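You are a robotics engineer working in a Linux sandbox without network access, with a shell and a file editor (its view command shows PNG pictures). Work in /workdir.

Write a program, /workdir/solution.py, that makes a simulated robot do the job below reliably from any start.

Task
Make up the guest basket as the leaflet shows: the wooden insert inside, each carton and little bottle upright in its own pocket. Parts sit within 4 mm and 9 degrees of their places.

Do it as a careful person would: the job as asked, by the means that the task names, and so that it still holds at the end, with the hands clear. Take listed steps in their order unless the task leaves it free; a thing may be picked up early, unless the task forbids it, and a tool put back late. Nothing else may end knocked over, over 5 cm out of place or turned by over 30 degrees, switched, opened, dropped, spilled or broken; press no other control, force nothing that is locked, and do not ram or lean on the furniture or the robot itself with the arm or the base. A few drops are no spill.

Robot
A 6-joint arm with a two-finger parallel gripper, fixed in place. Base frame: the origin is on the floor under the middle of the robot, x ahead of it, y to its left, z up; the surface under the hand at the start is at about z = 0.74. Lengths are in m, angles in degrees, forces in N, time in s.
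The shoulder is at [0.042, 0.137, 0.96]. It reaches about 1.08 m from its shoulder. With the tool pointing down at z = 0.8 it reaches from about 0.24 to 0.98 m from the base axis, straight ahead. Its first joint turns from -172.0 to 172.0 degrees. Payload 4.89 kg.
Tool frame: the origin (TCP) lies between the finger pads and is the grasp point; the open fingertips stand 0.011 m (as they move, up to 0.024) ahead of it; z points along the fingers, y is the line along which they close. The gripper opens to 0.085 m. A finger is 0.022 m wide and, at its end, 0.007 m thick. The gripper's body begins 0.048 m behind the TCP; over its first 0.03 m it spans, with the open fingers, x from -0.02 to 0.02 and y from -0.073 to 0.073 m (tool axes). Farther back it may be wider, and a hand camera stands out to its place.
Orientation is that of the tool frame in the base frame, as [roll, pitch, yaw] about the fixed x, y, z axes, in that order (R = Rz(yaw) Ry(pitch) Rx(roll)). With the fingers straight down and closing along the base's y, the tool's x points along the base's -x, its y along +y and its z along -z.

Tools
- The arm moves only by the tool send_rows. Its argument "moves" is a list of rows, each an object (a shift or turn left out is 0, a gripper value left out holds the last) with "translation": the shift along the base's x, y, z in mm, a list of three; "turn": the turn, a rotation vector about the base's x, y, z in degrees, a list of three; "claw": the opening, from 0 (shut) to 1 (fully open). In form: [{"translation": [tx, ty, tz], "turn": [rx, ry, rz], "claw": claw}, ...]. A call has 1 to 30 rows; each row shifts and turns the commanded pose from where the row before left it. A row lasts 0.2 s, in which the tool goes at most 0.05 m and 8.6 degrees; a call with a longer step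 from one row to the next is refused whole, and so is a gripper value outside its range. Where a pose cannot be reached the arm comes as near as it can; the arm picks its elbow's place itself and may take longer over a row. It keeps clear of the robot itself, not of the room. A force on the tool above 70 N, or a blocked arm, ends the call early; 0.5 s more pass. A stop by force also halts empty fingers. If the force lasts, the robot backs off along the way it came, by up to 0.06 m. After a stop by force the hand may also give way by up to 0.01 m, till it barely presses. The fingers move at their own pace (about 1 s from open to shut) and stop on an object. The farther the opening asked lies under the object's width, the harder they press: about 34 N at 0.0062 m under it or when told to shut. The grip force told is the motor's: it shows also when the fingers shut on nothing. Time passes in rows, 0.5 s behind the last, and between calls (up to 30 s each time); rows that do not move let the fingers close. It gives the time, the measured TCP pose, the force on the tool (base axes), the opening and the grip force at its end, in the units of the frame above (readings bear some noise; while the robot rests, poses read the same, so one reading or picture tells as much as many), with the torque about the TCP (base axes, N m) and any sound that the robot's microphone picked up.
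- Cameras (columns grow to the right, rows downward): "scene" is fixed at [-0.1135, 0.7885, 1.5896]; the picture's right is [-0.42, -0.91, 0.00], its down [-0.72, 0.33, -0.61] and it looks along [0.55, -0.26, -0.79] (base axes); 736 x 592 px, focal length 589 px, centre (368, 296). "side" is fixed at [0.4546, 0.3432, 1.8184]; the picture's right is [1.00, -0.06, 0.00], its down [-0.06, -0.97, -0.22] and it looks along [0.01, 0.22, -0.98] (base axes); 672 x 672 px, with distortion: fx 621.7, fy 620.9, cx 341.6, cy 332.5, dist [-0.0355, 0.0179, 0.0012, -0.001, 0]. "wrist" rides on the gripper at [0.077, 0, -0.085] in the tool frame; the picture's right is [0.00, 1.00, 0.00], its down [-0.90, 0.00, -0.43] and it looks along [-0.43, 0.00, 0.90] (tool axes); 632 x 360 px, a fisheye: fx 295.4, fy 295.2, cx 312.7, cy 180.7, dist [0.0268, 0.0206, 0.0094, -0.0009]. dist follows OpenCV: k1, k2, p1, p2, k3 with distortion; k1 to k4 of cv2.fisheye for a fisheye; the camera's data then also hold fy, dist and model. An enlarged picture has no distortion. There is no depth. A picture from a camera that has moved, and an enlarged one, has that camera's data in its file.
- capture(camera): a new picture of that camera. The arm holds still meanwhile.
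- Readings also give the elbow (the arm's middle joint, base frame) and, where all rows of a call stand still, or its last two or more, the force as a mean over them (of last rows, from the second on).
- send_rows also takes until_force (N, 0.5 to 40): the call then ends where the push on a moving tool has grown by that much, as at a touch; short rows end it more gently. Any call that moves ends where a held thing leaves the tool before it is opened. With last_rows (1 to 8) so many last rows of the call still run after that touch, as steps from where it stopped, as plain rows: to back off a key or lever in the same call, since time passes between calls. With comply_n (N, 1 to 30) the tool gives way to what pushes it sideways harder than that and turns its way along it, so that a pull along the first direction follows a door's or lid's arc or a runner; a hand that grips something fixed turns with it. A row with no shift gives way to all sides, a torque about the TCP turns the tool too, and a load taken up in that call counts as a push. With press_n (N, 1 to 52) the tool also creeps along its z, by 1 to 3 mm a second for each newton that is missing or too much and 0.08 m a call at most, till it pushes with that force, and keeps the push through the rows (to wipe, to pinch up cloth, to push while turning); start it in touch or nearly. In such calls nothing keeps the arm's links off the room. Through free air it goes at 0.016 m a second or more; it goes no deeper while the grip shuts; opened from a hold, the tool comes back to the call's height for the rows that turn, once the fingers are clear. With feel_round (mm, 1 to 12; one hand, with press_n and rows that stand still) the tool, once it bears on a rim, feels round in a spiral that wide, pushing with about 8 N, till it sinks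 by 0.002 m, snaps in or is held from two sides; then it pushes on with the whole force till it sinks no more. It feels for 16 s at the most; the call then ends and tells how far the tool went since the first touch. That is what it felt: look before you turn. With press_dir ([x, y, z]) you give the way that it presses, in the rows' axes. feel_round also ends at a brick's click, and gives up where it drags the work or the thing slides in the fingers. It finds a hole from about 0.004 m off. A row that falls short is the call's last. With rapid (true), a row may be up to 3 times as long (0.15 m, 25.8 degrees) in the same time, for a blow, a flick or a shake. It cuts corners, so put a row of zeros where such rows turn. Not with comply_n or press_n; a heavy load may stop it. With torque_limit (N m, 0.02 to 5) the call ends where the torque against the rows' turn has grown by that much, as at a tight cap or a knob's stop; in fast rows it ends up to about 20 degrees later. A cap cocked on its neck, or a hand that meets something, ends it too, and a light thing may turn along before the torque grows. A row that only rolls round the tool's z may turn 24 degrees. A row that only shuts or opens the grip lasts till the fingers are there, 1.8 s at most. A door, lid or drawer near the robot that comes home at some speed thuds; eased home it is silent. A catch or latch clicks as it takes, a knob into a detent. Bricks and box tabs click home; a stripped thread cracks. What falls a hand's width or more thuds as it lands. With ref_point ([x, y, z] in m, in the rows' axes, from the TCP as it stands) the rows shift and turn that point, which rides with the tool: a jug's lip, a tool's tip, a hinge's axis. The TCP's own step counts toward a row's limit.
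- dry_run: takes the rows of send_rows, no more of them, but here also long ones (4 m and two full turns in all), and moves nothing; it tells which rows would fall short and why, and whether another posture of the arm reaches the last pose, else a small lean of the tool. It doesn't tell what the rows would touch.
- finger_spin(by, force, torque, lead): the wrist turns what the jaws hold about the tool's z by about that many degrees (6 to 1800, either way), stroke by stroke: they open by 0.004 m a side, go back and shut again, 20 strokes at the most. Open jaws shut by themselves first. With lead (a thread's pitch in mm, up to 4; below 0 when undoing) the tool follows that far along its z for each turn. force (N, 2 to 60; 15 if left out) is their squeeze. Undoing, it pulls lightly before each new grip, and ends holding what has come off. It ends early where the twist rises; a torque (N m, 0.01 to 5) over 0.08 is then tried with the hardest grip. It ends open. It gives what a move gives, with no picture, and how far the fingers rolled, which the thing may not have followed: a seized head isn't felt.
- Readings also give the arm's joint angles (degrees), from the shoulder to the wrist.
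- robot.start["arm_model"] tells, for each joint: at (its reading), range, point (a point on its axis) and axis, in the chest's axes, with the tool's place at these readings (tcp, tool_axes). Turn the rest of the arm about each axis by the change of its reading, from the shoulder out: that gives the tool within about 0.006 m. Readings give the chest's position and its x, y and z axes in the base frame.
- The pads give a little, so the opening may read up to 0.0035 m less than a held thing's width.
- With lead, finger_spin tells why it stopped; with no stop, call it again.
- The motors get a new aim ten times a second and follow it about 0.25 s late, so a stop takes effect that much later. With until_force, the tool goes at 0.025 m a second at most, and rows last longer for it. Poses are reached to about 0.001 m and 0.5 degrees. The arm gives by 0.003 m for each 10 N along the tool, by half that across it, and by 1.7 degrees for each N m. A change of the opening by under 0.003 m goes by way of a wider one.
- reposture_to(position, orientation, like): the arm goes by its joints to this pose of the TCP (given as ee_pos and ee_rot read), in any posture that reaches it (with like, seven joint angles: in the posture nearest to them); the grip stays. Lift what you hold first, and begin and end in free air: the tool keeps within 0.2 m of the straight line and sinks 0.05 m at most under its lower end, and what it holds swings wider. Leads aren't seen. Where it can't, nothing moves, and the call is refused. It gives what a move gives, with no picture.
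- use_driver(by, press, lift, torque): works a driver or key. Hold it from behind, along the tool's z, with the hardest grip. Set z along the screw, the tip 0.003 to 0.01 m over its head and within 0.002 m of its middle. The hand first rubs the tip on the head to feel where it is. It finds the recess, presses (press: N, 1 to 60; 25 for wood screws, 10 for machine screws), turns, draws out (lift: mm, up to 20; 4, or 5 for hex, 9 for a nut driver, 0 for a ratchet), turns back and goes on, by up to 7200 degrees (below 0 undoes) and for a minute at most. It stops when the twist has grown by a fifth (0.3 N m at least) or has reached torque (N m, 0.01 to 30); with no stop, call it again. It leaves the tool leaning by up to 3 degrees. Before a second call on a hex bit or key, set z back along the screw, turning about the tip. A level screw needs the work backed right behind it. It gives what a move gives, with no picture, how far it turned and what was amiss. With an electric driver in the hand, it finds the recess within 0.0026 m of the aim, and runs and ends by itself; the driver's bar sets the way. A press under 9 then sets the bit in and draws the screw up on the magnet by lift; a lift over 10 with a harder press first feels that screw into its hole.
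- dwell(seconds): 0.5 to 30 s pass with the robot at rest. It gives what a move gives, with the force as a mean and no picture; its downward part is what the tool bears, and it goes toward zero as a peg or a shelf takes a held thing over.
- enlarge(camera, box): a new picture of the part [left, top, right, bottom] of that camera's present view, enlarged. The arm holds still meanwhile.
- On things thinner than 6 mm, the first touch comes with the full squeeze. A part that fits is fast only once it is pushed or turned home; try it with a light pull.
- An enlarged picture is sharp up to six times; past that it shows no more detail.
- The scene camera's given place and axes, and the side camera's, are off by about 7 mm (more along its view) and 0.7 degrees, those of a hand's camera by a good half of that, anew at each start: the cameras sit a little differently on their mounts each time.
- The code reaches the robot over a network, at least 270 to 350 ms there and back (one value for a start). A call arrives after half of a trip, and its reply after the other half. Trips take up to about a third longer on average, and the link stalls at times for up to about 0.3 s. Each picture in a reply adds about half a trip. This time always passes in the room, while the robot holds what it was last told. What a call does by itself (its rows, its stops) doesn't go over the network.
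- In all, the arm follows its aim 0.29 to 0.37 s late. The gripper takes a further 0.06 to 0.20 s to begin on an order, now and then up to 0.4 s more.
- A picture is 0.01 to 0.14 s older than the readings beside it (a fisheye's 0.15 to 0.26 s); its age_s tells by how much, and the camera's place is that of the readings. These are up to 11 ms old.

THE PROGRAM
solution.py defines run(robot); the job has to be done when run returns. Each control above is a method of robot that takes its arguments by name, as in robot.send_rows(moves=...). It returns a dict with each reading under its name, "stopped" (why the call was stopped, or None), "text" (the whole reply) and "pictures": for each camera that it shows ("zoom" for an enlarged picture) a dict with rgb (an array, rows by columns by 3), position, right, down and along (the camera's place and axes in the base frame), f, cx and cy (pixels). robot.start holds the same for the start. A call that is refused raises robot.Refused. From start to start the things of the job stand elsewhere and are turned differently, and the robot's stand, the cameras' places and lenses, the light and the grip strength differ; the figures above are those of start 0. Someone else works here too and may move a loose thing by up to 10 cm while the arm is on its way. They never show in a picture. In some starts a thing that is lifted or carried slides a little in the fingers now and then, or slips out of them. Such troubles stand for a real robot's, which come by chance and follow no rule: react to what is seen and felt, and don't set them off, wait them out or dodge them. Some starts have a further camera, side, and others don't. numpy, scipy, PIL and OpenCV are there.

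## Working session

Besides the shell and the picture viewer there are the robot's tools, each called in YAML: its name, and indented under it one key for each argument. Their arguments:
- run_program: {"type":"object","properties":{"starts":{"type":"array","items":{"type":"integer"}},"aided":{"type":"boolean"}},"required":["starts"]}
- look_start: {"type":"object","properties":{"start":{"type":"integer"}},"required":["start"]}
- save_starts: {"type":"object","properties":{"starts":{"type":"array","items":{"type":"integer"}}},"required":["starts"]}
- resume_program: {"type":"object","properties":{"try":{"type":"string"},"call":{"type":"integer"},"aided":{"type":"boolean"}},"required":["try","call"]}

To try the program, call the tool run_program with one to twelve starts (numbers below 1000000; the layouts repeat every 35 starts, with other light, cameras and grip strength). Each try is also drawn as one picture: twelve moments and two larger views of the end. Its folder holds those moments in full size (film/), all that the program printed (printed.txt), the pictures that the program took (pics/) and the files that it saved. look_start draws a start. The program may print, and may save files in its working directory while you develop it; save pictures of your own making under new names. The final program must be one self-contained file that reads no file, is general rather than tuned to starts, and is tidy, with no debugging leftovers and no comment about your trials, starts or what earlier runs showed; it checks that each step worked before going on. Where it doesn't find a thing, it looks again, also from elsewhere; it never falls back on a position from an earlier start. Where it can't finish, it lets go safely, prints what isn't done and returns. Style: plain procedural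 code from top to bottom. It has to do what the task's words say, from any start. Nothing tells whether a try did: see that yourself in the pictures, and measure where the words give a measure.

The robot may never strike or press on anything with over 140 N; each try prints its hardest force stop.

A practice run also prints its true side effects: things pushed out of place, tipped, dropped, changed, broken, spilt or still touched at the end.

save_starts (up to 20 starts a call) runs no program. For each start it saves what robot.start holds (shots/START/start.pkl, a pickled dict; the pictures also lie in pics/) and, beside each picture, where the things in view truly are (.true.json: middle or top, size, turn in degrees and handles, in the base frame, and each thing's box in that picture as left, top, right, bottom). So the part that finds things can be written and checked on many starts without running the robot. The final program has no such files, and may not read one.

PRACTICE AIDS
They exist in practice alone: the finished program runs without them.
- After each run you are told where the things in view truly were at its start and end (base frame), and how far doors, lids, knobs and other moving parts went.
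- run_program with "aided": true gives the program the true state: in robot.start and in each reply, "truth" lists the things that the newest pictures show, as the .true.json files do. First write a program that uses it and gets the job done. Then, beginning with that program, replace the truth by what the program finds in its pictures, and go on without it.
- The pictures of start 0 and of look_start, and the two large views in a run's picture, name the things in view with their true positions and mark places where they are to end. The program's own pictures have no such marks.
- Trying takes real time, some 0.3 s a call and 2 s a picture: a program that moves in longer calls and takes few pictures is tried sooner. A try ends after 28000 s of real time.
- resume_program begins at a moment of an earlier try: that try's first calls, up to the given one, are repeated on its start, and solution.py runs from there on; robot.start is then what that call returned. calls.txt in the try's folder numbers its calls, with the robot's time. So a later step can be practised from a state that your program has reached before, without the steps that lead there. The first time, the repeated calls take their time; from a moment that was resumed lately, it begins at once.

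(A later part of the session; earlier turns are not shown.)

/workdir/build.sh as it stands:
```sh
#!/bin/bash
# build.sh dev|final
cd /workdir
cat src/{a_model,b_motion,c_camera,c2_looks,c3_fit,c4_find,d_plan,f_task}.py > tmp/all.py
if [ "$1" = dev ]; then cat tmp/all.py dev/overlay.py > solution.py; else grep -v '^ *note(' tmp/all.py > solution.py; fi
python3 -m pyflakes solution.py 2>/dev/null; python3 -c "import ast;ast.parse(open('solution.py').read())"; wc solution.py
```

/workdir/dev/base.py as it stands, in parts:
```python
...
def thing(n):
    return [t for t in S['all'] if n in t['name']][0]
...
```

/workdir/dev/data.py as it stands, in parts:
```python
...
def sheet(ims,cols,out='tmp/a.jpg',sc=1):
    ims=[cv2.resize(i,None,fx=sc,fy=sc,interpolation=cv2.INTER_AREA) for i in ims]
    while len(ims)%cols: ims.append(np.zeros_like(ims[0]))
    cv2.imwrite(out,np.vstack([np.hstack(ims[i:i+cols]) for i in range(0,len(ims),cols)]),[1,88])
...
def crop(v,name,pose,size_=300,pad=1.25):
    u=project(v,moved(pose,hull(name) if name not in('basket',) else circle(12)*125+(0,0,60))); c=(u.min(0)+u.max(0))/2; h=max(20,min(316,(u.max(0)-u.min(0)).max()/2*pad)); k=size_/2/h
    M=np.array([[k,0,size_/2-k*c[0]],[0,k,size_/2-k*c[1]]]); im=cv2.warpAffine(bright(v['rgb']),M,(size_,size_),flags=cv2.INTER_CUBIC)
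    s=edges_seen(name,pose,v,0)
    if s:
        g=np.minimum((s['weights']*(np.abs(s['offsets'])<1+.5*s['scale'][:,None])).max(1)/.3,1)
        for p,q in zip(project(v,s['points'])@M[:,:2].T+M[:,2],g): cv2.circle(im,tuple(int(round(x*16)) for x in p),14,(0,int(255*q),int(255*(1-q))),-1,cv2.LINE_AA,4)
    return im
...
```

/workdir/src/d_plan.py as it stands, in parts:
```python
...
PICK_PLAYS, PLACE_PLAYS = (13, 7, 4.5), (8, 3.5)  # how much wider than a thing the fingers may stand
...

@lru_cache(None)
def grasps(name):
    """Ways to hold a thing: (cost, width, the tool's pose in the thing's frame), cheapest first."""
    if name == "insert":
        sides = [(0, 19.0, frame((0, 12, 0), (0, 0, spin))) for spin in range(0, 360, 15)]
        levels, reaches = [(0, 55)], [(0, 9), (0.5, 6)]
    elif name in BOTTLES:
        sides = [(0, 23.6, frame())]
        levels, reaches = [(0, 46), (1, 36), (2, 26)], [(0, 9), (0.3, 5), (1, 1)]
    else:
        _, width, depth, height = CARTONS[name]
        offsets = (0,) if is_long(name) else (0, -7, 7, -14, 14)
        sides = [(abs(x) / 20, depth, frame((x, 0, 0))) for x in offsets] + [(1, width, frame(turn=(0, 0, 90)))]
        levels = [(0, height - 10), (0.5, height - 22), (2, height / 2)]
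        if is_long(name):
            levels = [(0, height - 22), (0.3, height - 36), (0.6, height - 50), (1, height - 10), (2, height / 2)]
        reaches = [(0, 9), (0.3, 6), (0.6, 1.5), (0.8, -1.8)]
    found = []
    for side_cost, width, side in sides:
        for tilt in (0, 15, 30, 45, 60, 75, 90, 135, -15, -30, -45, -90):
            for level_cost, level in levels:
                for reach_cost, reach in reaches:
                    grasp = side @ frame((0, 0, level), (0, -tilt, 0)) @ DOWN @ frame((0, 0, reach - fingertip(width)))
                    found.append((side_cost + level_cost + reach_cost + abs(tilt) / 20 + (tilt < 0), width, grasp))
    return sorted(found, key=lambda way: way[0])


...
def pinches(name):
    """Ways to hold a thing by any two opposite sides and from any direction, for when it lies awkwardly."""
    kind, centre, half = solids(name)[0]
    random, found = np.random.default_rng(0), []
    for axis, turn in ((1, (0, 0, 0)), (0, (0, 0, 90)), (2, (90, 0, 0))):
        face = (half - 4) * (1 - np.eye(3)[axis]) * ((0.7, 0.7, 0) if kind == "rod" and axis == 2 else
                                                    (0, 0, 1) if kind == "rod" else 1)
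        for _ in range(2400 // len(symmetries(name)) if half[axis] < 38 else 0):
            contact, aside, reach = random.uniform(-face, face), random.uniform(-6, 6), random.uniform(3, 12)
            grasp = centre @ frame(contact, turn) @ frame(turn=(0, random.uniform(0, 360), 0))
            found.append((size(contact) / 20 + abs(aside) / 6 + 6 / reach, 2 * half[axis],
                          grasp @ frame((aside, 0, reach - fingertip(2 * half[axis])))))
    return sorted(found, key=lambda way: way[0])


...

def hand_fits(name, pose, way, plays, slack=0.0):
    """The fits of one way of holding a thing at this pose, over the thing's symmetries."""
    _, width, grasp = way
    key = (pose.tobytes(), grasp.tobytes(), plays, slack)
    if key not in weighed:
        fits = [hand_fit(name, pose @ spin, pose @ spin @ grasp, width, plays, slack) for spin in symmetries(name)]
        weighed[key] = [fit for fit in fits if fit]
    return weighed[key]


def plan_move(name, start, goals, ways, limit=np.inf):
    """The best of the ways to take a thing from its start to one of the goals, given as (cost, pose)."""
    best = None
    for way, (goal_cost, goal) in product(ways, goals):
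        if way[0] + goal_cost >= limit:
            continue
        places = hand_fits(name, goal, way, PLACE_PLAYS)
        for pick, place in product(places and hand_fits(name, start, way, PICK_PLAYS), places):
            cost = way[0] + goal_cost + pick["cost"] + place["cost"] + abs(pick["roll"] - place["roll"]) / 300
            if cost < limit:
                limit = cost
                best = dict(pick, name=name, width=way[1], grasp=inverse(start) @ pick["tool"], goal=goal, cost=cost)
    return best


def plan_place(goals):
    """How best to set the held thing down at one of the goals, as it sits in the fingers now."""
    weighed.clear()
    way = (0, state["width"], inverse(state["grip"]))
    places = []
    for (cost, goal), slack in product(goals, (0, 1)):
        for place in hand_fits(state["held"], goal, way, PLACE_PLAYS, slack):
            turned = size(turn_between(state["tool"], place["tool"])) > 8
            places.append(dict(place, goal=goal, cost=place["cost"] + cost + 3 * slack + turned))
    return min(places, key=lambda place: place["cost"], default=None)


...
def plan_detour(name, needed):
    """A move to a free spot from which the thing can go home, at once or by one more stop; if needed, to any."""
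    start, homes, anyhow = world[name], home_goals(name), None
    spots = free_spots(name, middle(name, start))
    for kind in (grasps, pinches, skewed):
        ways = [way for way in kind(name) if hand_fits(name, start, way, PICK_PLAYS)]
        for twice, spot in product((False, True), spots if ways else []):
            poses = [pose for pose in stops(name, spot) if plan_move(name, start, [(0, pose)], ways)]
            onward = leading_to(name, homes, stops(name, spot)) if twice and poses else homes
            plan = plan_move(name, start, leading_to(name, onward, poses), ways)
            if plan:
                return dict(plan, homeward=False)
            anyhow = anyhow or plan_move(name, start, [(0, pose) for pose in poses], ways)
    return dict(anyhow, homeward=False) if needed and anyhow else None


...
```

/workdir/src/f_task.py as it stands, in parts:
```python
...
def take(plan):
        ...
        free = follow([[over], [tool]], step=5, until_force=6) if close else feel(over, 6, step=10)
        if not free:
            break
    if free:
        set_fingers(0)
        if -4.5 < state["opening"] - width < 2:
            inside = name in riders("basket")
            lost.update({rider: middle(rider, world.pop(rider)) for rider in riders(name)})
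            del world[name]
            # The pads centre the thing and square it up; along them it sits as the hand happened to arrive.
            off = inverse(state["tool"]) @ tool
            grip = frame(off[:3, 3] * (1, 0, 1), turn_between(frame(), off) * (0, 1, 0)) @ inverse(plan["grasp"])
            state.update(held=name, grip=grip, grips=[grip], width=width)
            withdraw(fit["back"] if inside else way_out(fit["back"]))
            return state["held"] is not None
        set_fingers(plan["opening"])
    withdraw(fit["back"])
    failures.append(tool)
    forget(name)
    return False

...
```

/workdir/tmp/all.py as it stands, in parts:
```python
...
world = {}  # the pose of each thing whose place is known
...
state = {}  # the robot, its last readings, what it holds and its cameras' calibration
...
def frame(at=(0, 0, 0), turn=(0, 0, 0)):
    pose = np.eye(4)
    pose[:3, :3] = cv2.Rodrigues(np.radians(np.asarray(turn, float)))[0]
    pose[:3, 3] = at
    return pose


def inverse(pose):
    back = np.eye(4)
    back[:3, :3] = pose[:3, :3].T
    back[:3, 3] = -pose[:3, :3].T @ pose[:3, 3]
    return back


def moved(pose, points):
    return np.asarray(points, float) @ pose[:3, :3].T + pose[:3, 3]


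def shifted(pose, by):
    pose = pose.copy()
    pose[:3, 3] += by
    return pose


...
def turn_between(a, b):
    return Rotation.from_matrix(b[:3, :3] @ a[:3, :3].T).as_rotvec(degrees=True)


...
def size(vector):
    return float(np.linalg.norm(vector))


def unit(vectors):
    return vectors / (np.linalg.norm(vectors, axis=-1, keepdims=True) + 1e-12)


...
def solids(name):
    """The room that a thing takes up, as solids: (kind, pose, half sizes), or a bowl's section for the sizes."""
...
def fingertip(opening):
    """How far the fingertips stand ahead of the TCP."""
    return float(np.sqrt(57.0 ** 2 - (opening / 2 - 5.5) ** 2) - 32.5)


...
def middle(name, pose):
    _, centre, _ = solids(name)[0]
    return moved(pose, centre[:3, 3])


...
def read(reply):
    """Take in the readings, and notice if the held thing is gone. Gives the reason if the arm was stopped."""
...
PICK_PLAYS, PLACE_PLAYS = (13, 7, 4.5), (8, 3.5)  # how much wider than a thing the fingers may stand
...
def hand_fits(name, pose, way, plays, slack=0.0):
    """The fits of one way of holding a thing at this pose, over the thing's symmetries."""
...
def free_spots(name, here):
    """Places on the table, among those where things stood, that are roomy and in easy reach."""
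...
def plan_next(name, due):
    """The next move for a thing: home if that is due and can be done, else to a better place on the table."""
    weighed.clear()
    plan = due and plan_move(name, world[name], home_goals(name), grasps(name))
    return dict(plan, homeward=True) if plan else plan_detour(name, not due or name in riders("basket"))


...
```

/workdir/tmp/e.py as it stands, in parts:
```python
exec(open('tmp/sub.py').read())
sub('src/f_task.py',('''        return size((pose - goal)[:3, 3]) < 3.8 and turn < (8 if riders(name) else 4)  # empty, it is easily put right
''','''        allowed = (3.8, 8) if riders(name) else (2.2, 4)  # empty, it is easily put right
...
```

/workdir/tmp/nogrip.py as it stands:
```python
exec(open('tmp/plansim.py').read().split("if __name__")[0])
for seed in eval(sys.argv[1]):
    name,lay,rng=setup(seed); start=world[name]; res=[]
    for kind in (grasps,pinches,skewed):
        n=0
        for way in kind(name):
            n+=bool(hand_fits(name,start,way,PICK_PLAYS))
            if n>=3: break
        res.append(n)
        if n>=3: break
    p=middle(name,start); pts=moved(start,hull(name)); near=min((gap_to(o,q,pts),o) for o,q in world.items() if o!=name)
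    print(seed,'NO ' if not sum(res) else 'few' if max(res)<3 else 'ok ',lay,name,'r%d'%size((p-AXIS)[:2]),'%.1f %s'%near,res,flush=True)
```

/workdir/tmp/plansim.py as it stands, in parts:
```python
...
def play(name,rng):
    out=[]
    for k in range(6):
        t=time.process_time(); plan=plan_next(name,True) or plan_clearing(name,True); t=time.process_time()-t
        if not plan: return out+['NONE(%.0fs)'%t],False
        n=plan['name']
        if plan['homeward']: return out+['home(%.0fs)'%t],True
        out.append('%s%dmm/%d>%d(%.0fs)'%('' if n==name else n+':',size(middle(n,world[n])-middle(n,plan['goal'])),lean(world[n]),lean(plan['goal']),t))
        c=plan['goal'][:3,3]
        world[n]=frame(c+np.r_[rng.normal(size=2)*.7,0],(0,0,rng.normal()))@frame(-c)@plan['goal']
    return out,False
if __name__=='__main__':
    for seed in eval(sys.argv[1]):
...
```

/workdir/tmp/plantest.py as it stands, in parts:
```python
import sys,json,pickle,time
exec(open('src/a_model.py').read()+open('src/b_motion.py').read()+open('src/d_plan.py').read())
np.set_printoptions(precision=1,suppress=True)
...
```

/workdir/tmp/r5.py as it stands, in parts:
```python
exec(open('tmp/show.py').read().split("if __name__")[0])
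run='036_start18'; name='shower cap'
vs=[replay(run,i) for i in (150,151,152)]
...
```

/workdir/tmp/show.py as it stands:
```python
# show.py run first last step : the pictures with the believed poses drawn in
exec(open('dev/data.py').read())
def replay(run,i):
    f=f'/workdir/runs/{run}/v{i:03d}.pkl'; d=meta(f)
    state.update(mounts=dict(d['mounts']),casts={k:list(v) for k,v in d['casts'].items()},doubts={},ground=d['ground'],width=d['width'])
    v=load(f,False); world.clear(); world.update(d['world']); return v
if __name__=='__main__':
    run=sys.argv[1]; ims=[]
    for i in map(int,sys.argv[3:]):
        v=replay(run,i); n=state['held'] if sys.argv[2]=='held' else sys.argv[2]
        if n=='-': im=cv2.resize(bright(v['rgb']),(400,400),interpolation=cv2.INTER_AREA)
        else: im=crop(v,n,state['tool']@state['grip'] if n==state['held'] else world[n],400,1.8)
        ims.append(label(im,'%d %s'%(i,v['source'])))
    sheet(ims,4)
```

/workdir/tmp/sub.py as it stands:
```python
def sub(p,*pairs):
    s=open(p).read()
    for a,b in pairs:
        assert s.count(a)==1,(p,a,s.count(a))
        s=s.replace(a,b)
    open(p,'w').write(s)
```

```bash
cd /workdir && export OMP_NUM_THREADS=1 OPENBLAS_NUM_THREADS=1 && cat > tmp/e1.py <<'EOF'
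exec(open('tmp/sub.py').read())
sub('src/d_plan.py',
('''@lru_cache(None)
def skewed(name):
    """The same ways turned a little off the thing's faces, for when the arm can't line up with those."""
    return [(cost + 2, width + 1, frame(grasp[:3, 3], (0, 0, skew)) @ frame(-grasp[:3, 3]) @ grasp)
            for cost, width, grasp in grasps(name) for skew in (-10, 10)]


''',''),
('''@lru_cache(None)
def symmetries(name):''','''@lru_cache(None)
def skewed(name):
    """All these ways turned a little about the fingertips, for when the hand can't line up with the thing's sides."""
    random, found = np.random.default_rng(0), []
    for cost, width, grasp in (grasps(name) + pinches(name)) * 3:
        tip, skew = moved(grasp, (0, 0, fingertip(width) - 6)), random.uniform(-18, 18, 3)
        found.append((cost + 2 + size(skew) / 10, width + 1, frame(tip, skew) @ frame(-tip) @ grasp))
    return sorted(found, key=lambda way: way[0])


def squared(name, pose):
    """How a thing at this pose in the tool frame sits once the pads have squared it up and centred it."""
    kind, centre, _ = solids(name)[-1]
    across, pads = pose[1, :3], frame((0, 0, 12))
    side = unit(across * (1, 1, 0)) if kind == "rod" and abs(across[2]) < 0.7 else np.round(across)
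    pose = pads @ frame(turn=np.degrees(np.cross(pose[:3, :3] @ side, (0, 1, 0)))) @ inverse(pads) @ pose
    return shifted(pose, (0, -(pose @ centre)[1, 3], 0))


@lru_cache(None)
def symmetries(name):'''))
sub('src/f_task.py',
('''            del world[name]
            # The pads centre the thing and square it up; along them it sits as the hand happened to arrive.
            off = inverse(state["tool"]) @ tool
            grip = frame(off[:3, 3] * (1, 0, 1), turn_between(frame(), off) * (0, 1, 0)) @ inverse(plan["grasp"])
''','''            grip = squared(name, inverse(state["tool"]) @ world.pop(name))
'''))
EOF
python3 tmp/e1.py && ./build.sh dev && cat dev/data.py | head -30 && (timeout 500 python3 -u tmp/nogrip.py "[69,160,161,180,200,366,37]" > tmp/o1.txt & timeout 500 python3 -u tmp/nogrip.py "[129,139,219,376,389,421]" > tmp/o2.txt; wait; cat tmp/o1.txt tmp/o2.txt)
```

```text
 1866 11490 90428 solution.py
import sys,glob,pickle,time,os,json
for f in ['a_model','b_motion','c_camera','c2_looks','c3_fit','c4_find','d_plan','f_task']:
    if os.path.exists(f'/workdir/src/{f}.py'): exec(compile(open(f'/workdir/src/{f}.py').read(),f,'exec'))
np.set_printoptions(precision=2, suppress=True, linewidth=200)
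def note(*a): pass
def from_truth(n,t):
    c=np.array(t['centre'])*1000; h=t['size'][2]*1000
    if n=='leaflet': return frame((c[0],c[1],TABLE),(0,0,t['yaw']))@frame((0,-96,0))
    if t['tilt']==90 and is_long(n):
        c[2]=TABLE+CARTONS[n][2]/2; return frame(c,(0,0,t['yaw']))@frame(turn=(-90,0,0))@frame((0,0,-CARTONS[n][3]/2))
    if t['tilt']>1: return None
    return frame((c[0],c[1],t['foot_top_z'][0]*1000),(0,0,t['yaw']))
def files(run): return sorted(glob.glob(f'/workdir/runs/{run}/v*.pkl'))
def meta(f): return pickle.load(open(f,'rb'))
def begin(run):
    state.update(casts={'wrist':[],'scene':[]},doubts=dict(MOUNT_DOUBTS),held=None); world.clear()
    d=meta(files(run)[0]); m=MOUNT.copy(); m[:3,:3]=(inverse(d['tool'])@given_pose(d))[:3,:3]
    state['mounts']={'wrist':m}
    S=sorted(glob.glob(f'/workdir/runs/{run}/s*.pkl'))
    if S: state['mounts']['scene']=given_pose(meta(S[0]))
def load(f,truth=True):
    d=meta(f); d['rgb']=cv2.imread(f[:-3]+'png')[:,:,::-1].copy()
    state.update(tool=d['tool'],opening=d['opening'],held=d['held'],grip=d['grip'])
    d['true']={n:from_truth(n,t) for n,t in d['truth'].items()}
    if truth:
        world.clear(); world.update(d['world'])
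        world.update({n:p for n,p in d['true'].items() if p is not None and n!=d['held']})
    v=make_view(d.get('source','scene' if os.path.basename(f)[0]=='s' else 'wrist'),d); v['d']=d; v['rgb']=d['rgb']
    return v
def bright(rgb): return (255*(rgb[:,:,::-1]/255.)**.6).astype(np.uint8).copy()
69 few 34 shampoo r670 1.0 basket [0, 0, 2]
160 few 20 shampoo r589 0.8 basket [0, 0, 2]
161 NO  21 comb r890 4.7 basket [0, 0, 0]
180 ok  5 conditioner r829 1.6 basket [0, 0, 3]
200 few 25 shampoo r565 0.5 shower cap [0, 0, 1]
366 few 16 shampoo r814 1.2 basket [0, 0, 1]
37 ok  2 conditioner r852 0.6 basket [0, 0, 3]
129 ok  24 soap r951 20.0 basket [0, 0, 3]
139 ok  34 lotion r621 0.4 basket [0, 1, 3]
219 few 9 conditioner r995 11.6 bath gel [0, 0, 1]
376 ok  26 bath gel r630 0.5 basket [0, 2, 3]
389 ok  4 conditioner r670 1.6 basket [0, 1, 3]
421 ok  1 conditioner r672 1.1 basket [0, 2, 3]
```

```bash
cd /workdir && export OMP_NUM_THREADS=1 OPENBLAS_NUM_THREADS=1 && cat > tmp/r6.py <<'EOF'
exec(open('tmp/show.py').read().split("if __name__")[0])
for name in ('insert','shampoo','soap','comb'):
    worst=0
    for kind in (grasps,pinches) if name!='insert' else (grasps,):
        for c,w,g in kind(name)[::7]:
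            worst=max(worst,np.abs(squared(name,inverse(g))-inverse(g)).max())
    print(name,worst)
    if name!='insert':
        for c,w,g in skewed(name)[::900]:
            p=squared(name,inverse(g)); print('  ',round(c,1),w,p[1,:3],middle(name,p),middle(name,inverse(g)))
run='036_start18'; name='shower cap'
vs=[replay(run,i) for i in (150,151,152)]
state.update(ground=[middle(n,world[n])[:2] for n in world]+[(500,-300),(500,300),(800,300),(800,-300)])
t=time.process_time(); plan=plan_next(name,True); print(time.process_time()-t, plan and {k:v for k,v in plan.items() if k in('cost','width','opening','back','homeward')})
EOF
timeout 400 python3 -u tmp/r6.py > tmp/o1.txt 2>&1 & (timeout 550 python3 -u tmp/plansim.py "[69,160,180,200,366,37,129,139,219,376,389,421]" > tmp/o2.txt 2>&1); wait; cat tmp/o1.txt tmp/o2.txt
```

```text
insert 3.552713678800501e-15
shampoo 1.1629597323029676e-31
   3.0 24.6 [0.05 1.   0.  ] [-1.94  0.   33.48] [-1.93 -1.96 33.41]
   6.6 25.2 [-0.99 -0.14  0.  ] [-12.9    0.    39.34] [-12.67   5.78  38.84]
soap 3.552713678800501e-15
   3.3 18.8 [-0.  1.  0.] [-8.78 -0.   30.14] [-8.77 -1.04 30.12]
   4.7 52.8 [ 0. -0.  1.] [8.1  0.   4.42] [7.78 2.54 4.51]
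   5.0 54.7 [-1.  0.  0.] [12.25  0.   28.95] [12.18 -1.41 28.94]
   5.3 18.8 [0. 1. 0.] [13.39  0.   18.44] [13.05  3.46 18.25]
   5.4 52.8 [-0.  0.  1.] [ 7.25  0.   -7.88] [ 7.23  1.09 -7.86]
   5.6 54.7 [-1. -0.  0.] [-10.67  -0.     7.12] [-10.49   2.75   7.5 ]
   5.8 18.8 [-0.  1.  0.] [ 0.58  0.   -6.46] [-0.    6.69 -5.31]
   5.9 52.8 [0. 0. 1.] [-18.57   0.    -0.4 ] [-18.44   3.04  -0.22]
   6.1 52.8 [-0.  0.  1.] [-1.38  0.    7.44] [-1.47 -2.09  7.89]
   6.3 52.8 [-0.01 -0.    1.  ] [4.44 0.   5.66] [ 4.53 -2.89  6.34]
   6.4 54.7 [-1. -0. -0.] [-20.24  -0.     9.31] [-19.9    3.65   9.22]
   6.7 18.8 [0.   1.   0.01] [13.09 -0.   14.52] [12.31 -4.33 14.89]
   7.0 18.8 [-0.    1.    0.01] [24.    0.   22.16] [22.62  7.63 22.49]
   7.7 18.8 [-0.  1.  0.] [-8.13 -0.   22.62] [-8.03 -1.95 22.55]
   9.5 18.8 [0. 1. 0.] [-9.5  0.   5.6] [-8.85  4.79  6.33]
comb 2.3843889076183624e-16
   3.2 16.8 [-0.  1.  0.] [-8.17 -0.   74.7 ] [-8.11 -3.9  74.58]
   5.5 31.7 [-1. -0.  0.] [15.42 -0.   14.49] [15.42  1.62 14.48]
   6.2 31.7 [-1.  0.  0.] [-8.38  0.   31.34] [-8.38  0.91 31.34]
   6.7 31.7 [-1. -0.  0.] [59.49  0.   66.68] [59.5  -2.38 66.62]
   7.2 31.7 [-1. -0.  0.] [15.27  0.    7.1 ] [14.68  4.17  7.06]
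   7.7 31.7 [-1.  0. -0.] [ 67.45   0.   -22.74] [ 67.32   4.39 -22.71]
   8.2 16.8 [-0.01  1.    0.01] [39.46  0.   22.6 ] [39.2   6.42 21.82]
   8.6 16.8 [ 0.  1. -0.] [-86.07  -0.    -4.46] [-85.89  -6.43  -4.18]
   9.2 31.7 [-1.  0.  0.] [ 43.66  -0.   -60.38] [ 44.34  17.26 -57.89]
   10.1 31.7 [-1.  0. -0.] [ -6.31   0.   -68.08] [ -7.86 -15.16 -66.5 ]
21.010164924 None
69 OK  34 shampoo r670 gap1 182mm/90>90(12s) home(5s)
160 OK  20 shampoo r589 gap0 127mm/90>90(10s) home(2s)
180 OK  5 conditioner r829 gap1 118mm/90>90(10s) home(4s)
200 OK  25 shampoo r565 gap0 184mm/90>90(10s) home(2s)
366 OK  16 shampoo r814 gap1 212mm/90>90(10s) home(4s)
37 OK  2 conditioner r852 gap0 131mm/90>90(11s) home(5s)
129 OK  24 soap r951 gap20 340mm/90>0(7s) home(2s)
139 OK  34 lotion r621 gap0 135mm/90>90(8s) home(3s)
219 OK  9 conditioner r995 gap11 197mm/90>90(6s) home(3s)
376 OK  26 bath gel r630 gap0 226mm/90>90(7s) home(2s)
389 OK  4 conditioner r670 gap1 114mm/90>90(7s) home(2s)
421 OK  1 conditioner r672 gap1 146mm/90>90(7s) home(3s)
```

```bash
cd /workdir && export OMP_NUM_THREADS=1 OPENBLAS_NUM_THREADS=1 && cat > tmp/r6.py <<'EOF'
exec(open('tmp/show.py').read().split("if __name__")[0])
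run='036_start18'; name='shower cap'
vs=[replay(run,i) for i in (150,151,152)]
state.update(ground=[middle(n,world[n])[:2] for n in world]+[(500,-300),(500,300),(800,300),(800,-300)])
print(list(world), state['held'])
print(len(skewed(name)))
for w in skewed(name):
    for f in hand_fits(name,world[name],w,PICK_PLAYS): print(round(w[0],1),w[1],round(f['cost'],1),f['opening'],f['back'],f['tool'][:3,2],squared(name,inverse(w[2]))[:3,:3].ravel())
print(free_spots(name,middle(name,world[name])))
sheet([crop(v,name,world[name],500,2.6) for v in vs],3)
EOF
timeout 400 python3 -u tmp/r6.py
```

```text
['leaflet', 'basket', 'comb', 'dental kit', 'insert', 'shampoo', 'lotion', 'bath gel', 'soap', 'conditioner', 'shower cap'] None
13392
5.4 54.7 3.0 61.7 [ 0.  0. 30.] [ 0.13 -0.05 -0.99] [-0.   -0.3  -0.95 -1.    0.    0.    0.    0.95 -0.3 ]
5.9 72.8 3.5 79.8 [ 0.  0. 30.] [ 0.1   0.07 -0.99] [-1.    0.04  0.    0.    0.    1.    0.04  1.   -0.  ]
5.9 54.7 3.2 67.7 [ 0.  0. 30.] [ 0.28  0.03 -0.96] [-0.01 -0.12  0.99 -1.    0.   -0.   -0.   -0.99 -0.12]
6.2 72.8 3.7 79.8 [ 0.  0. 30.] [ 0.29 -0.15 -0.95] [ 0.95 -0.32 -0.   -0.   -0.    1.   -0.32 -0.95 -0.  ]
6.3 54.7 2.3 67.7 [ 0.  0. 30.] [ 0.57  0.22 -0.8 ] [-0.    0.25 -0.97 -1.    0.01  0.    0.01  0.97  0.25]
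6.6 72.8 3.6 79.8 [ 0.  0. 30.] [-0.21  0.25 -0.94] [ 0.94  0.33  0.   -0.   -0.    1.    0.33 -0.94 -0.  ]
7.2 54.7 5.5 61.7 [-16.43  -5.69  24.45] [ 0.55  0.19 -0.81] [-0.    0.2  -0.98 -1.    0.01  0.    0.01  0.98  0.2 ]
7.2 54.7 3.5 67.7 [ 0.  0. 30.] [ 0.45  0.08 -0.89] [-0.01  0.05  1.   -1.    0.01 -0.01 -0.01 -1.    0.05]
7.5 54.7 1.4 67.7 [ 0.  0. 30.] [ 0.37 -0.04 -0.93] [ 0.   -0.14 -0.99 -1.    0.   -0.    0.01  0.99 -0.14]
7.9 72.8 4.1 79.8 [ 0.  0. 30.] [ 0.25 -0.18 -0.95] [ 0.95 -0.31 -0.   -0.   -0.01  1.   -0.31 -0.95 -0.01]
9.1 54.7 1.7 67.7 [ 0.  0. 30.] [ 0.3  -0.05 -0.95] [ 0.   -0.2  -0.98 -1.    0.   -0.    0.    0.98 -0.2 ]
[array([484.74, 360.  , 740.  ]), array([544.74, 300.  , 740.  ]), array([604.74, 240.  , 740.  ]), array([484.74, 240.  , 740.  ]), array([694.74, 240.  , 740.  ])]
```

View /workdir/tmp/a.jpg

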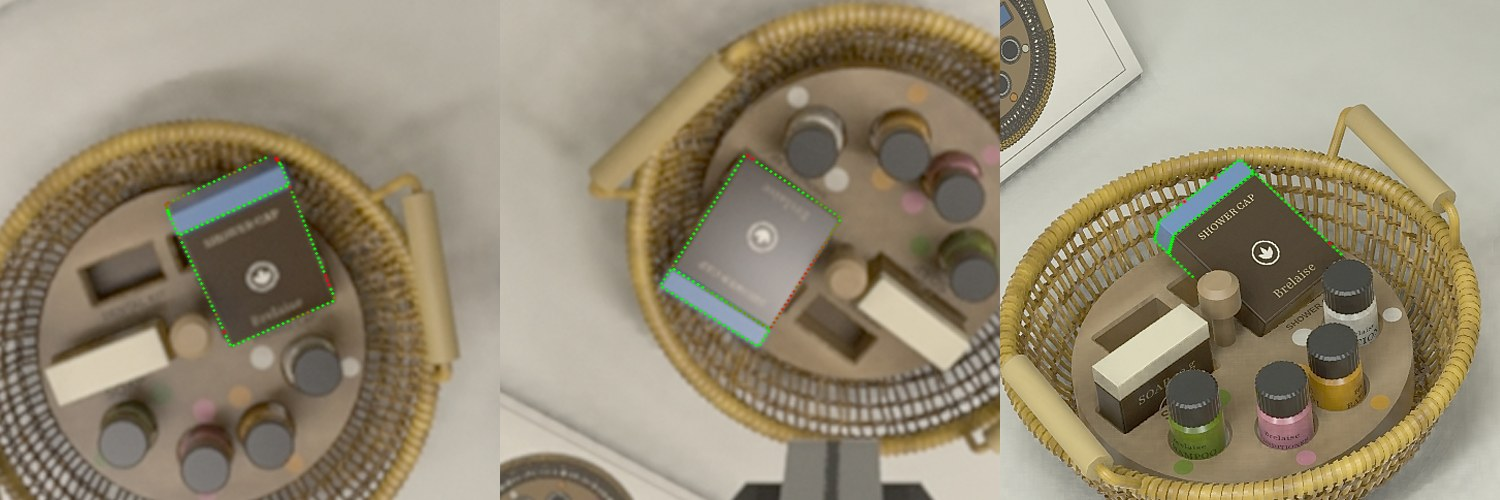

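```bash
cd /workdir && cat src/c4_find.py
```

```text
# ---------------------------------------------------------------- finding things

# How freely a thing may shift along, and turn about, three axes.
LEVEL, LOOSE = np.array([1, 1, 0, 0, 0, 1]), np.ones(6)
GRIPPED, SLIDING = np.array([1, 0.1, 1, 0.1, 1.5, 0.1]), np.array([0.1, 0.1, 1, 0.1, 1.5, 0.1])
SNUG = np.array([0.15, 0.15, 0.15, 0.1, 0.07, 0.1])
FAINT, PLAUSIBLE, CONVINCING = 0.38, 0.5, 0.66  # ratings
SHOWN = 0.35  # the share of a thing's outline that a picture must show to tell anything about it


def scores(name, poses, views):
    """How well the colours in the pictures go with each of many poses; for one alone, hidden parts are left out."""
    inset, total = 12.0 if name == "disc" else 3.0 * max(1, extent(name) / 100), 0
    for colour, rows in edges(name, False):
        points, face, beyond, outward, _ = rows.astype(np.float32).transpose(1, 0, 2)
        gain, count = np.zeros((2, len(poses)))
        for view in views:
            local = (inverse(camera(view)) @ poses).astype(np.float32)
            eyes = -np.einsum("nij,ni->nj", local[:, :3, :3], local[:, :3, 3])
            least = np.linalg.norm(eyes, axis=1)[:, None] * grazing(rows)
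            owner, row = np.nonzero((eyes @ face.T - dots(points, face) > least) &
                                    (eyes @ beyond.T - dots(points, beyond) <= least))
            places = (local[:, :3, :3] @ points.T + local[:, :3, 3:])[owner, :, row]
            across = (local[:, :3, :3] @ outward.T)[owner, :, row]
            across -= places * (dots(across, places) / dots(places, places))[:, None]
            inner, outer = (pixels_of(view, places + side * unit(across)) for side in (-inset, inset))
            shown = lookup(view["clear"], inner) * (places[:, 2] > 20)
            if len(poses) == 1:
                shown = shown * in_sight(view, moved(camera(view), places), skip=(name,))
            step = lookup(view["tones"], inner) - lookup(view["tones"], outer)
            match = lookup(likeness(view, colour), inner) * (1 - 0.4 * lookup(likeness(view, colour), outer))
            gain += np.bincount(owner, shown * match * (1 - 0.02 / (dots(step, step) + 0.025)), len(poses))
            count += np.bincount(owner, shown, len(poses))
        total += np.sqrt((gain + 1) / (count + 4))
    return (total / len(edges(name, False))) ** 2


def best_first(name, poses, views):
    marks = [scores(name, poses[first:first + 1000], views) for first in range(0, len(poses), 1000)]
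    return poses[np.argsort(-np.concatenate(marks))]


def frames(shifts, turns):
    poses = np.tile(np.eye(4), (len(turns), 1, 1))
    poses[:, :3, :3] = Rotation.from_rotvec(turns, degrees=True).as_matrix()
    poses[:, :3, 3] = shifts
    return poses


def spins(step):
    return frames((0, 0, 0), np.outer(np.arange(0, 360, step), UP))


def climb(name, poses, views, spread, pivot=None):
    """Improve each pose by trying others near it. Gives them best first."""
    random = np.random.default_rng(0)
    pivots = np.array([frame(middle(name, pose)) if pivot is None else pivot for pose in poses])
    for scale in np.geomspace(1, 0.25, 7):
        steps = random.normal(size=(10 * np.count_nonzero(spread), 6)) * spread * scale
        steps[0] = 0
        tried = pivots[:, None] @ frames(steps[:, :3], steps[:, 3:]) @ (np.linalg.inv(pivots) @ poses)[:, None]
        marks = scores(name, tried.reshape(-1, 4, 4), views).reshape(len(poses), -1)
        poses = tried[np.arange(len(poses)), marks.argmax(axis=1)]
    return poses[np.argsort(-marks.max(axis=1))]


def landmarks(name):
    """The patches by which a thing is spotted: colour, middle and radius."""
    if name == "basket":
        return [("cane", np.array([0, 0, 25.0]), 100.0)]
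    if name == "leaflet":
        x, y, radius = DRAWINGS[-1]
        return [("print", moved(frame(turn=(LEAFLET_SLOPE, 0, 0)), (x, y, 0)), radius)]
    return [(colour, centre[:3, 3], np.sort(half)[1:].mean()) for (_, centre, half), colour in painted(name)
            if colour not in ("white", "dark")]


def patches(view, colour, radius):
    """The directions in which a picture shows patches of this colour and size."""
    eye = camera(view)
    radius *= view["f"] * max(0.5, -eye[2, 2]) / max(80, eye[2, 3] - TABLE - 30)
    shrink = max(1, radius / 5)
    image = likeness(view, colour).astype(np.float32) * view["clear"]
    image = cv2.resize(image, None, fx=1 / shrink, fy=1 / shrink, interpolation=cv2.INTER_AREA)
    near, far = (cv2.GaussianBlur(image, (0, 0), part * radius / shrink) for part in (0.5, 1.5))
    blobs = near - 0.8 * far
    rows, columns = np.nonzero((blobs >= cv2.dilate(blobs, np.ones((5, 5)))) & (blobs > 0.08))
    best = np.argsort(-blobs[rows, columns])[:16]
    pixels = (np.c_[columns, rows][best] + 0.5) * shrink - 0.5
    return np.c_[(pixels - view["centre"]) / view["f"], np.ones(len(best))] @ eye[:3, :3].T


def at_heights(view, ray, heights):
    eye = camera(view)[:3, 3]
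    return eye + ray * ((heights - eye[2]) / min(ray[2], -1e-3))[:, None]


def mismatch(name, a, b):
    """How far two poses of a thing are apart, its symmetries aside: (mm, degrees)."""
    if name in BOTTLES or name == "disc":
        turn = lean(a, b)
    else:
        turn = min(size(turn_between(a @ spin, b)) for spin in symmetries(name))
    return size(middle(name, a) - middle(name, b)), turn


def distinct(name, poses, count, within):
    """The first so many poses that are unlike each other."""
    chosen, limits = [], (within, np.degrees(1.5 * within / min(extent(name), 60)))
    for pose in poses[:40 * count]:
        if len(chosen) < count and not any(np.less(mismatch(name, pose, other), limits).all() for other in chosen):
            chosen.append(pose)
    return np.array(chosen)


def possible(name, poses):
    """Those of many poses that have a thing within reach, over the table and not inside another."""
    _, centre, half = solids(name)[0]
    middles = (poses @ centre)[:, :3, 3]
    fine = np.hypot(middles[:, 0] - AXIS[0], middles[:, 1]) < 1400
    if name in ("insert", "disc"):
        fine &= (poses[:, 2, 2] > 0) & (poses[:, 2, 3] - half[0] * np.hypot(*poses[:, :2, 2].T) > TABLE - 25)
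        for other in {"basket", "leaflet"} & set(world):
            fine &= depth_outside(other, world[other], poses[:, :3, 3]) > (10 if other == "leaflet" else -3)
    if name in POCKETS:
        fine &= middles[:, 2] - np.abs(poses[:, 2, 2]) * half[2] > TABLE - 5
        for other in set(world) - {name}:
            fine &= depth_outside(other, world[other], middles) > (0 if other == "insert" else half.min() - 3)
    return poses[fine]


def level_guesses(name, views):
    """Poses, standing or lying on the table, that put one of a thing's landmarks on a like patch in a picture."""
    stances = np.array([frame((0, 0, TABLE), (0, 0, spin)) @ rest for rest in resting(name)
                        for spin in range(0, 1 if name in BOTTLES and rest[2, 2] ** 2 > 0.5 else 360,
                                          10 if extent(name) > 60 else 20)])
    found = [np.zeros((0, 4, 4))]
    if name == "insert" and "basket" in world:
        found.append(home(name) @ spins(10))
    for view, (colour, centre, radius) in product(views, landmarks(name)):
        marks = stances[:, :3, :3] @ centre + stances[:, :3, 3]
        heights, level = np.unique(np.round(marks[:, 2]), return_inverse=True)
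        for ray in patches(view, colour, radius):
            places, poses = at_heights(view, ray, heights), stances.copy()
            poses[:, :2, 3] += (places[level] - marks)[:, :2]
            found.append(poses[in_sight(view, places, skip=(name,))[level]])
    return np.vstack(found)


def loose_guesses(name, views):
    """Poses turned every way, with a landmark at a place where several pictures show its colour."""
    found = [np.zeros((0, 4, 4))]
    most, turns = (12, 150) if name in BOTTLES else (5, 2500) if name in CARTONS else (30, 500)
    turned = frames((0, 0, 0), Rotation.random(turns, 0).as_rotvec(degrees=True))
    for colour, centre, radius in landmarks(name):
        heights = TABLE + np.arange(8, 100 + extent(name), 6)
        places = [at_heights(view, ray, heights) for view in views for ray in patches(view, colour, radius)]
        if not places:
            continue
        places, agreed = np.vstack(places), 0
        for view in views:
            patch = moved(camera(view), circle(7) * radius / 2) - camera(view)[:3, 3]
            match = lookup(likeness(view, colour), project(view, places[:, None] + patch)).mean(axis=1)
            agreed += np.where(in_sight(view, places, skip=(name,)), match - 0.3, 0)
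        chosen = []
        for place in places[np.argsort(-agreed)[:300]]:
            if len(chosen) < most and all(size(place - other) > min(13, radius * 0.7) for other in chosen):
                chosen.append(place)
                found.append(frame(place) @ turned @ frame(-centre))
    return np.vstack(found)


def rated(name, pose, views, freedom, reach, pivot=None):
    """A pose fitted to the pictures, how well they bear it out and how much of the thing they show."""
    pivot = frame(middle(name, pose)) if pivot is None else pivot
    pose, seen = fit_edges(name, pose, views, pivot, freedom * reach, reach)
    share = max(seen["share"]) if seen else 0.0
    weights = (0.8, 0.2) if name == state["held"] else (0.6, 0.4)  # colours matter less where there is no mistaking it
    rating = np.dot(weights, (support(seen), scores(name, pose[None], views)[0])) * min(1, 0.6 + share)
    return {"pose": pose, "rating": rating, "share": share}


def candidates(name, views, guesses, freedom):
    """The few guesses that go best with the pictures, improved and rated."""
    rough, poses = max(5, extent(name) / 8), possible(name, guesses)
    for _ in range(2 if freedom is LOOSE else 1):
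        if not len(poses):
            return []
        poses = distinct(name, best_first(name, poses, views), 14, rough)
        poses = climb(name, poses, views, freedom * (rough, rough, rough, 8, 8, 8))
        if freedom is LOOSE and name in CARTONS:
            poses = best_first(name, (poses[:5, None] @ spins(12)).reshape(-1, 4, 4), views)
        poses = possible(name, poses)
    found = [rated(name, pose, views, freedom, rough * 0.7) for pose in distinct(name, poses, 5, rough)]
    return [option for option in found if len(possible(name, option["pose"][None]))]


def leaning_guesses(name, views):
    """Poses of the insert at any tilt. That is found from its plain disc, since the dots only mislead till then."""
    discs = [option["pose"] for option in candidates("disc", views, loose_guesses(name, views), LOOSE)]
    return (np.reshape(discs, (-1, 1, 4, 4)) @ spins(4)).reshape(-1, 4, 4)


def is_level(name, pose):
    """Whether a thing rests flat on the table or, the insert, on the basket's floor."""
    heights = (TABLE, TABLE + BASKET_FLOOR) if name == "insert" else (TABLE,)
    return any(abs(middle(name, pose)[2] - middle(name, rest)[2] - height) < 1e-3
               for rest, height in product(resting(name), heights))


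def is_seated(name, pose):
    return name in POCKETS and "insert" in world and size((pose - home(name))[:3, 3]) < 4 and lean(pose) < 9


def riders(name):
    """The things that are in the basket or on the insert."""
    if name not in ("basket", "insert") or name not in world:
        return []
    radius = 95 if name == "basket" else 70
    return [other for other in set(world) - {"leaflet", "basket", name}
            if size(moved(inverse(world[name]), middle(other, world[other]))[:2]) < radius]


def best_of(options):
    return max(options, key=lambda option: option["rating"], default={"rating": 0})


def favoured(option, by):
    return dict(option, rating=option["rating"] + by)


def tracked(name, pose, views):
    """A thing fitted near a pose, with no more freedom than it has there."""
    if not is_seated(name, pose):
        return rated(name, pose, views, LEVEL if is_level(name, pose) else LOOSE, 4)
    leans, sway = ((0, -5.5, 5.5), 0.4) if is_long(name) else ((0,), 0)
    starts = [home(name) @ frame((0, 0, 11), (angle, 0, 0)) @ frame((0, 0, -11)) for angle in leans]
    options = [rated(name, start, views, np.array([0.3, 0.3, 0, sway, sway, 0.3]), 3, start) for start in starts]
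    return favoured(best_of(options), 0.1)  # it stands in shade


def find(name, views, loosely):
    """The likeliest pose of a thing: in its pocket, flat on the table or, loosely, at any angle."""
    options = [tracked(name, home(name), views)] if name in POCKETS and "insert" in world else []
    tilted_guesses = leaning_guesses if name == "insert" else loose_guesses
    for guesses, freedom in [(level_guesses, LEVEL)] + [(tilted_guesses, LOOSE)] * loosely:
        if best_of(option for option in options if option["share"] > SHOWN)["rating"] < CONVINCING:
            found = candidates(name, views, guesses(name, views), freedom)
            options += [favoured(option, -0.04 * (freedom is LOOSE)) for option in found]
    return best_of(option for option in options if option["share"] > SHOWN)


def observe(name, views, least=CONVINCING):
    """Measure a thing where it is thought to be, or find it elsewhere with at least this rating.

    False if it is missing. A thing whose place the pictures don't show is taken to be there still.
    """
    before = world.get(name)
    best = {"rating": 0, "share": 1} if before is None else tracked(name, before, views)
    if best["share"] < SHOWN:
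        return True
    if best["rating"] < CONVINCING:
        if name == "insert" and name in riders("basket"):
            other = tracked(name, shifted(before, (home(name) - before)[:3, 3]), views)
        else:
            loosely = before is None or not (is_level(name, before) or is_seated(name, before))
            other = find(name, views, loosely and name not in ("leaflet", "basket"))
        best = other if other["rating"] > max(least, best["rating"] + 0.08) else best
    note("observe", name, [], best)
    if best["rating"] < min(least, PLAUSIBLE):
        return False
    pose = best["pose"]
    if before is not None:
        pose = min((pose @ spin for spin in symmetries(name)), key=lambda spun: size(turn_between(spun, before)))
        for other in riders(name) if name == "insert" or max(mismatch(name, pose, before)) > 3 else ():
            world[other] = pose @ inverse(before) @ world[other]
    world[name] = pose
    return True


def notice_changes(views, skip=()):
    """Measure anew what the pictures don't show quite in its old place. True if something has moved."""
    changed = False
    for name in [name for name in THINGS if name in world and name not in skip]:
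        before = world[name]
        seen = tracked(name, before, views)
        if seen["share"] > 0.5 and (seen["rating"] < PLAUSIBLE or mismatch(name, before, seen["pose"])[0] > 3):
            observe(name, views)
            changed |= mismatch(name, before, world[name])[0] > 3
    return changed


def observe_grip(views, missed):
    """Find the held thing, which may have slid and pivoted in the fingers. True if it clearly hasn't.

    The pictures tell some directions poorly, so of the poses that suit them the least changed one counts.
    A change is likelier once the thing has missed its place.
    """
    name, tool = state["held"], state["tool"]
    gripped, pivot = tool @ state["grips"][-1], tool @ frame((0, 0, fingertip(state["opening"]) - 12))
    pivot = pivot @ frame(turn=(0, heading((-tool[2, 2], -tool[2, 0])), 0))  # its z points down, the way things slide

    def changed(start, freedom):
        option = rated(name, start, views, freedom, 3, pivot)
        change = inverse(pivot) @ option["pose"] @ inverse(gripped) @ pivot
        odds = 0.02 + size(change[:3, 3] / (50, 50, 400)) + size(turn_between(frame(), change)) / 300
        return favoured(option, -min(0.2, odds * (0.8 if missed else 1.5)))

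    def tried(*steps):
        steps = np.array(list(product(*steps)), float)
        poses = pivot @ frames(steps[:, :3], steps[:, 3:]) @ inverse(pivot) @ gripped
        return distinct(name, best_first(name, poses, views), 4, 3)

    options = [rated(name, tool @ grip, views, SNUG, 2, pivot) for grip in state["grips"][::-1]]
    starts = tried([0], [0], range(0, 15, 2), [0], range(-14, 15), [0])
    options += [changed(start, SLIDING) for start in (gripped, *starts)]
    if name == "insert":  # its knob is round, so it may spin as well
        starts = tried([0], [0], range(0, 9, 4), [0], range(-8, 9, 4), range(-45, 46, 3))
        options += [changed(start, LOOSE) for start in starts]
    if missed or best_of(options)["rating"] < CONVINCING:
        starts = tried(range(-12, 13, 6), [0], range(-6, 19, 6), [0], range(-80, 81, 4), [0])
        starts = climb(name, starts, views, np.array([2, 0, 2, 0, 2, 0]), pivot)
        options += [changed(start, GRIPPED) for start in starts]
    if best_of(options)["rating"] < PLAUSIBLE:
        lengthwise = np.outer(np.arange(-130, 131, 3), UP)  # it may have been moved just before it was gripped
        starts = distinct(name, best_first(name, gripped @ frames(lengthwise, 0 * lengthwise), views), 2, 6)
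        starts = np.array([*starts, *(option["pose"] for option in options)])
        starts = climb(name, starts, views, np.array([3, 2, 3, 12, 6, 12]), pivot)
        options += [changed(start, LOOSE) for start in starts[:3]]
    options.append(favoured(changed(best_of(options)["pose"], LOOSE), -0.05))  # held by a corner, it may twist
    best = best_of(options)
    note("grip", name, options, best)
    if best["rating"] >= FAINT:
        state["grip"] = inverse(tool) @ best["pose"]
        if best is not options[0]:
            state["grips"] = [state["grips"][0], state["grip"]]
    return best is options[0] and best["rating"] >= CONVINCING


def calibrate(views, names, reach, doubt=None):
    """Correct one camera's place: the hand's by the way things move between views, the other by where they are."""
    source = views[0]["source"]
    riding, state["doubts"][source] = source == "wrist", MOUNT_DOUBTS[source] if doubt is None else doubt
    for name in names:
        if name in world and is_level(name, world[name]):
            pivot = frame(middle(name, world[name]))
            pose = fit_edges(name, world[name], views, pivot, LEVEL * (5 if riding else 0.2), reach, source)[0]
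            world[name] = pose if riding else world[name]


def calibrate_scene(view):
    """Find the scene camera's place from the things that the hand's camera has found."""
    shifts = []
    for name in {"basket", "insert", *CARTONS} & set(world):
        grid = np.array(list(product(range(-40, 41, 5), range(-40, 41, 5), [0])), float)
        shifts.append(scores(name, frames(grid, 0 * grid) @ world[name], [view]))
    if shifts:
        state["mounts"]["scene"] = shifted(state["mounts"]["scene"], -grid[np.sum(shifts, axis=0).argmax()])
    for reach in (8, 3):
        calibrate([view], ["insert", "basket", *CARTONS, *BOTTLES], reach)
```

```bash
cd /workdir && export OMP_NUM_THREADS=1 OPENBLAS_NUM_THREADS=1 && cat > tmp/e1.py <<'EOF'
exec(open('tmp/sub.py').read())
SQ='''def squared(name, pose):
    """How a thing at this pose in the tool frame sits once the pads have squared it up and centred it."""
    kind, centre, _ = solids(name)[-1]
    across, pads = pose[1, :3], frame((0, 0, 12))
    side = unit(across * (1, 1, 0)) if kind == "rod" and abs(across[2]) < 0.7 else np.round(across)
    pose = pads @ frame(turn=np.degrees(np.cross(pose[:3, :3] @ side, (0, 1, 0)))) @ inverse(pads) @ pose
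    return shifted(pose, (0, -(pose @ centre)[1, 3], 0))


'''
sub('src/d_plan.py',
(SQ,''),
('''@lru_cache(None)
def grasps(name):
    """Ways to hold a thing: (cost, width, the tool's pose in the thing's frame), cheapest first."""
''',SQ+'''def ranked(name, ways):
    """Ways to hold a thing, cheapest first: cost, width, and the tool's pose in the thing's frame, open and shut."""
    return sorted([(*way, inverse(squared(name, inverse(way[2])))) for way in ways], key=lambda way: way[0])


@lru_cache(None)
def grasps(name):
    """The usual ways to hold a thing."""
'''),
('''width, grasp))
    return sorted(found, key=lambda way: way[0])''','''width, grasp))
    return ranked(name, found)'''),
('''half[axis])))))
    return sorted(found, key=lambda way: way[0])''','''half[axis])))))
    return ranked(name, found)'''),
('''frame(-tip) @ grasp))
    return sorted(found, key=lambda way: way[0])''','''frame(-tip) @ grasp))
    return ranked(name, found)'''),
('for cost, width, grasp in (grasps(name) + pinches(name)) * 3:','for cost, width, grasp, _ in (grasps(name) + pinches(name)) * 3:'),
('''def hand_fits(name, pose, way, plays, slack=0.0):
    """The fits of one way of holding a thing at this pose, over the thing's symmetries."""
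    _, width, grasp = way
''','''def hand_fits(name, pose, width, grasp, plays, slack=0.0):
    """The fits of one way of holding a thing at this pose, over the thing's symmetries."""
'''),
('''    for way, (goal_cost, goal) in product(ways, goals):
        if way[0] + goal_cost >= limit:
            continue
        places = hand_fits(name, goal, way, PLACE_PLAYS)
        for pick, place in product(places and hand_fits(name, start, way, PICK_PLAYS), places):
            cost = way[0] + goal_cost +''','''    for (way_cost, width, grasp, hold), (goal_cost, goal) in product(ways, goals):
        if way_cost + goal_cost >= limit:
            continue
        places = hand_fits(name, goal, width, hold, PLACE_PLAYS)
        for pick, place in product(places and hand_fits(name, start, width, grasp, PICK_PLAYS), places):
            cost = way_cost + goal_cost +'''),
('width=way[1], grasp=','width=width, grasp='),
('''    way = (0, state["width"], inverse(state["grip"]))
''',''),
('hand_fits(state["held"], goal, way, PLACE_PLAYS, slack)','hand_fits(state["held"], goal, state["width"], inverse(state["grip"]), PLACE_PLAYS, slack)'),
('hand_fits(name, start, way, PICK_PLAYS)]','hand_fits(name, start, *way[1:3], PICK_PLAYS)]'),
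)
EOF
python3 tmp/e1.py && grep -n "hand_fits" src/*.py dev/*.py && sed -i 's/hand_fits(name,start,way,PICK/hand_fits(name,start,*way[1:3],PICK/' tmp/nogrip.py && cat > tmp/r6.py <<'EOF'
exec(open('tmp/show.py').read().split("if __name__")[0])
run='036_start18'; name='shower cap'
vs=[replay(run,i) for i in (150,151,152)]
state.update(ground=[middle(n,world[n])[:2] for n in world]+[(500,-300),(500,300),(800,300),(800,-300)])
t=time.process_time(); plan=plan_next(name,True); print(time.process_time()-t, plan and {k:v for k,v in plan.items() if k in('cost','width','opening','back','homeward','goal')})
EOF
timeout 400 python3 -u tmp/r6.py > tmp/o1.txt 2>&1 & (cd /workdir; timeout 550 python3 -u tmp/plansim.py "[69,160,180,200,366,37,129,139,219,376,389,421,1,2,3,4,5]" > tmp/o2.txt 2>&1); wait; cat /workdir/tmp/o1.txt /workdir/tmp/o2.txt
```

```text
src/d_plan.py:110:def hand_fits(name, pose, width, grasp, plays, slack=0.0):
src/d_plan.py:125:        places = hand_fits(name, goal, width, hold, PLACE_PLAYS)
src/d_plan.py:126:        for pick, place in product(places and hand_fits(name, start, width, grasp, PICK_PLAYS), places):
src/d_plan.py:139:        for place in hand_fits(state["held"], goal, state["width"], inverse(state["grip"]), PLACE_PLAYS, slack):
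src/d_plan.py:216:        ways = [way for way in kind(name) if hand_fits(name, start, *way[1:3], PICK_PLAYS)]
47.621521987 {'cost': np.float64(14.665796121733438), 'opening': np.float64(61.7), 'back': array([ 0.,  0., 30.]), 'width': np.float64(54.7), 'goal': array([[ -0.65,  -0.  ,   0.76, 457.36],
       [  0.76,  -0.  ,   0.65, 336.79],
       [  0.  ,   1.  ,   0.  , 748.9 ],
       [  0.  ,   0.  ,   0.  ,   1.  ]]), 'homeward': False}
69 OK  34 shampoo r670 gap1 182mm/90>90(13s) home(6s)
160 OK  20 shampoo r589 gap0 127mm/90>90(10s) home(2s)
180 OK  5 conditioner r829 gap1 118mm/90>90(10s) home(4s)
200 OK  25 shampoo r565 gap0 184mm/90>90(11s) home(2s)
366 OK  16 shampoo r814 gap1 212mm/90>90(10s) home(4s)
37 OK  2 conditioner r852 gap0 131mm/90>90(11s) home(5s)
129 OK  24 soap r951 gap20 340mm/90>0(8s) home(2s)
139 OK  34 lotion r621 gap0 135mm/90>90(8s) home(3s)
219 OK  9 conditioner r995 gap11 197mm/90>90(7s) home(3s)
376 OK  26 bath gel r630 gap0 226mm/90>90(8s) home(2s)
389 OK  4 conditioner r670 gap1 114mm/90>90(7s) home(2s)
421 OK  1 conditioner r672 gap1 146mm/90>90(8s) home(4s)
1 OK  1 lotion r724 gap0 131mm/90>90(8s) home(4s)
2 OK  2 dental kit r554 gap20 home(2s)
3 OK  3 dental kit r646 gap10 home(2s)
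4 OK  4 shower cap r771 gap20 107mm/90>0(4s) home(0s)
5 OK  5 shower cap r973 gap2 405mm/90>90(35s) 27mm/90>0(5s) home(1s)
```

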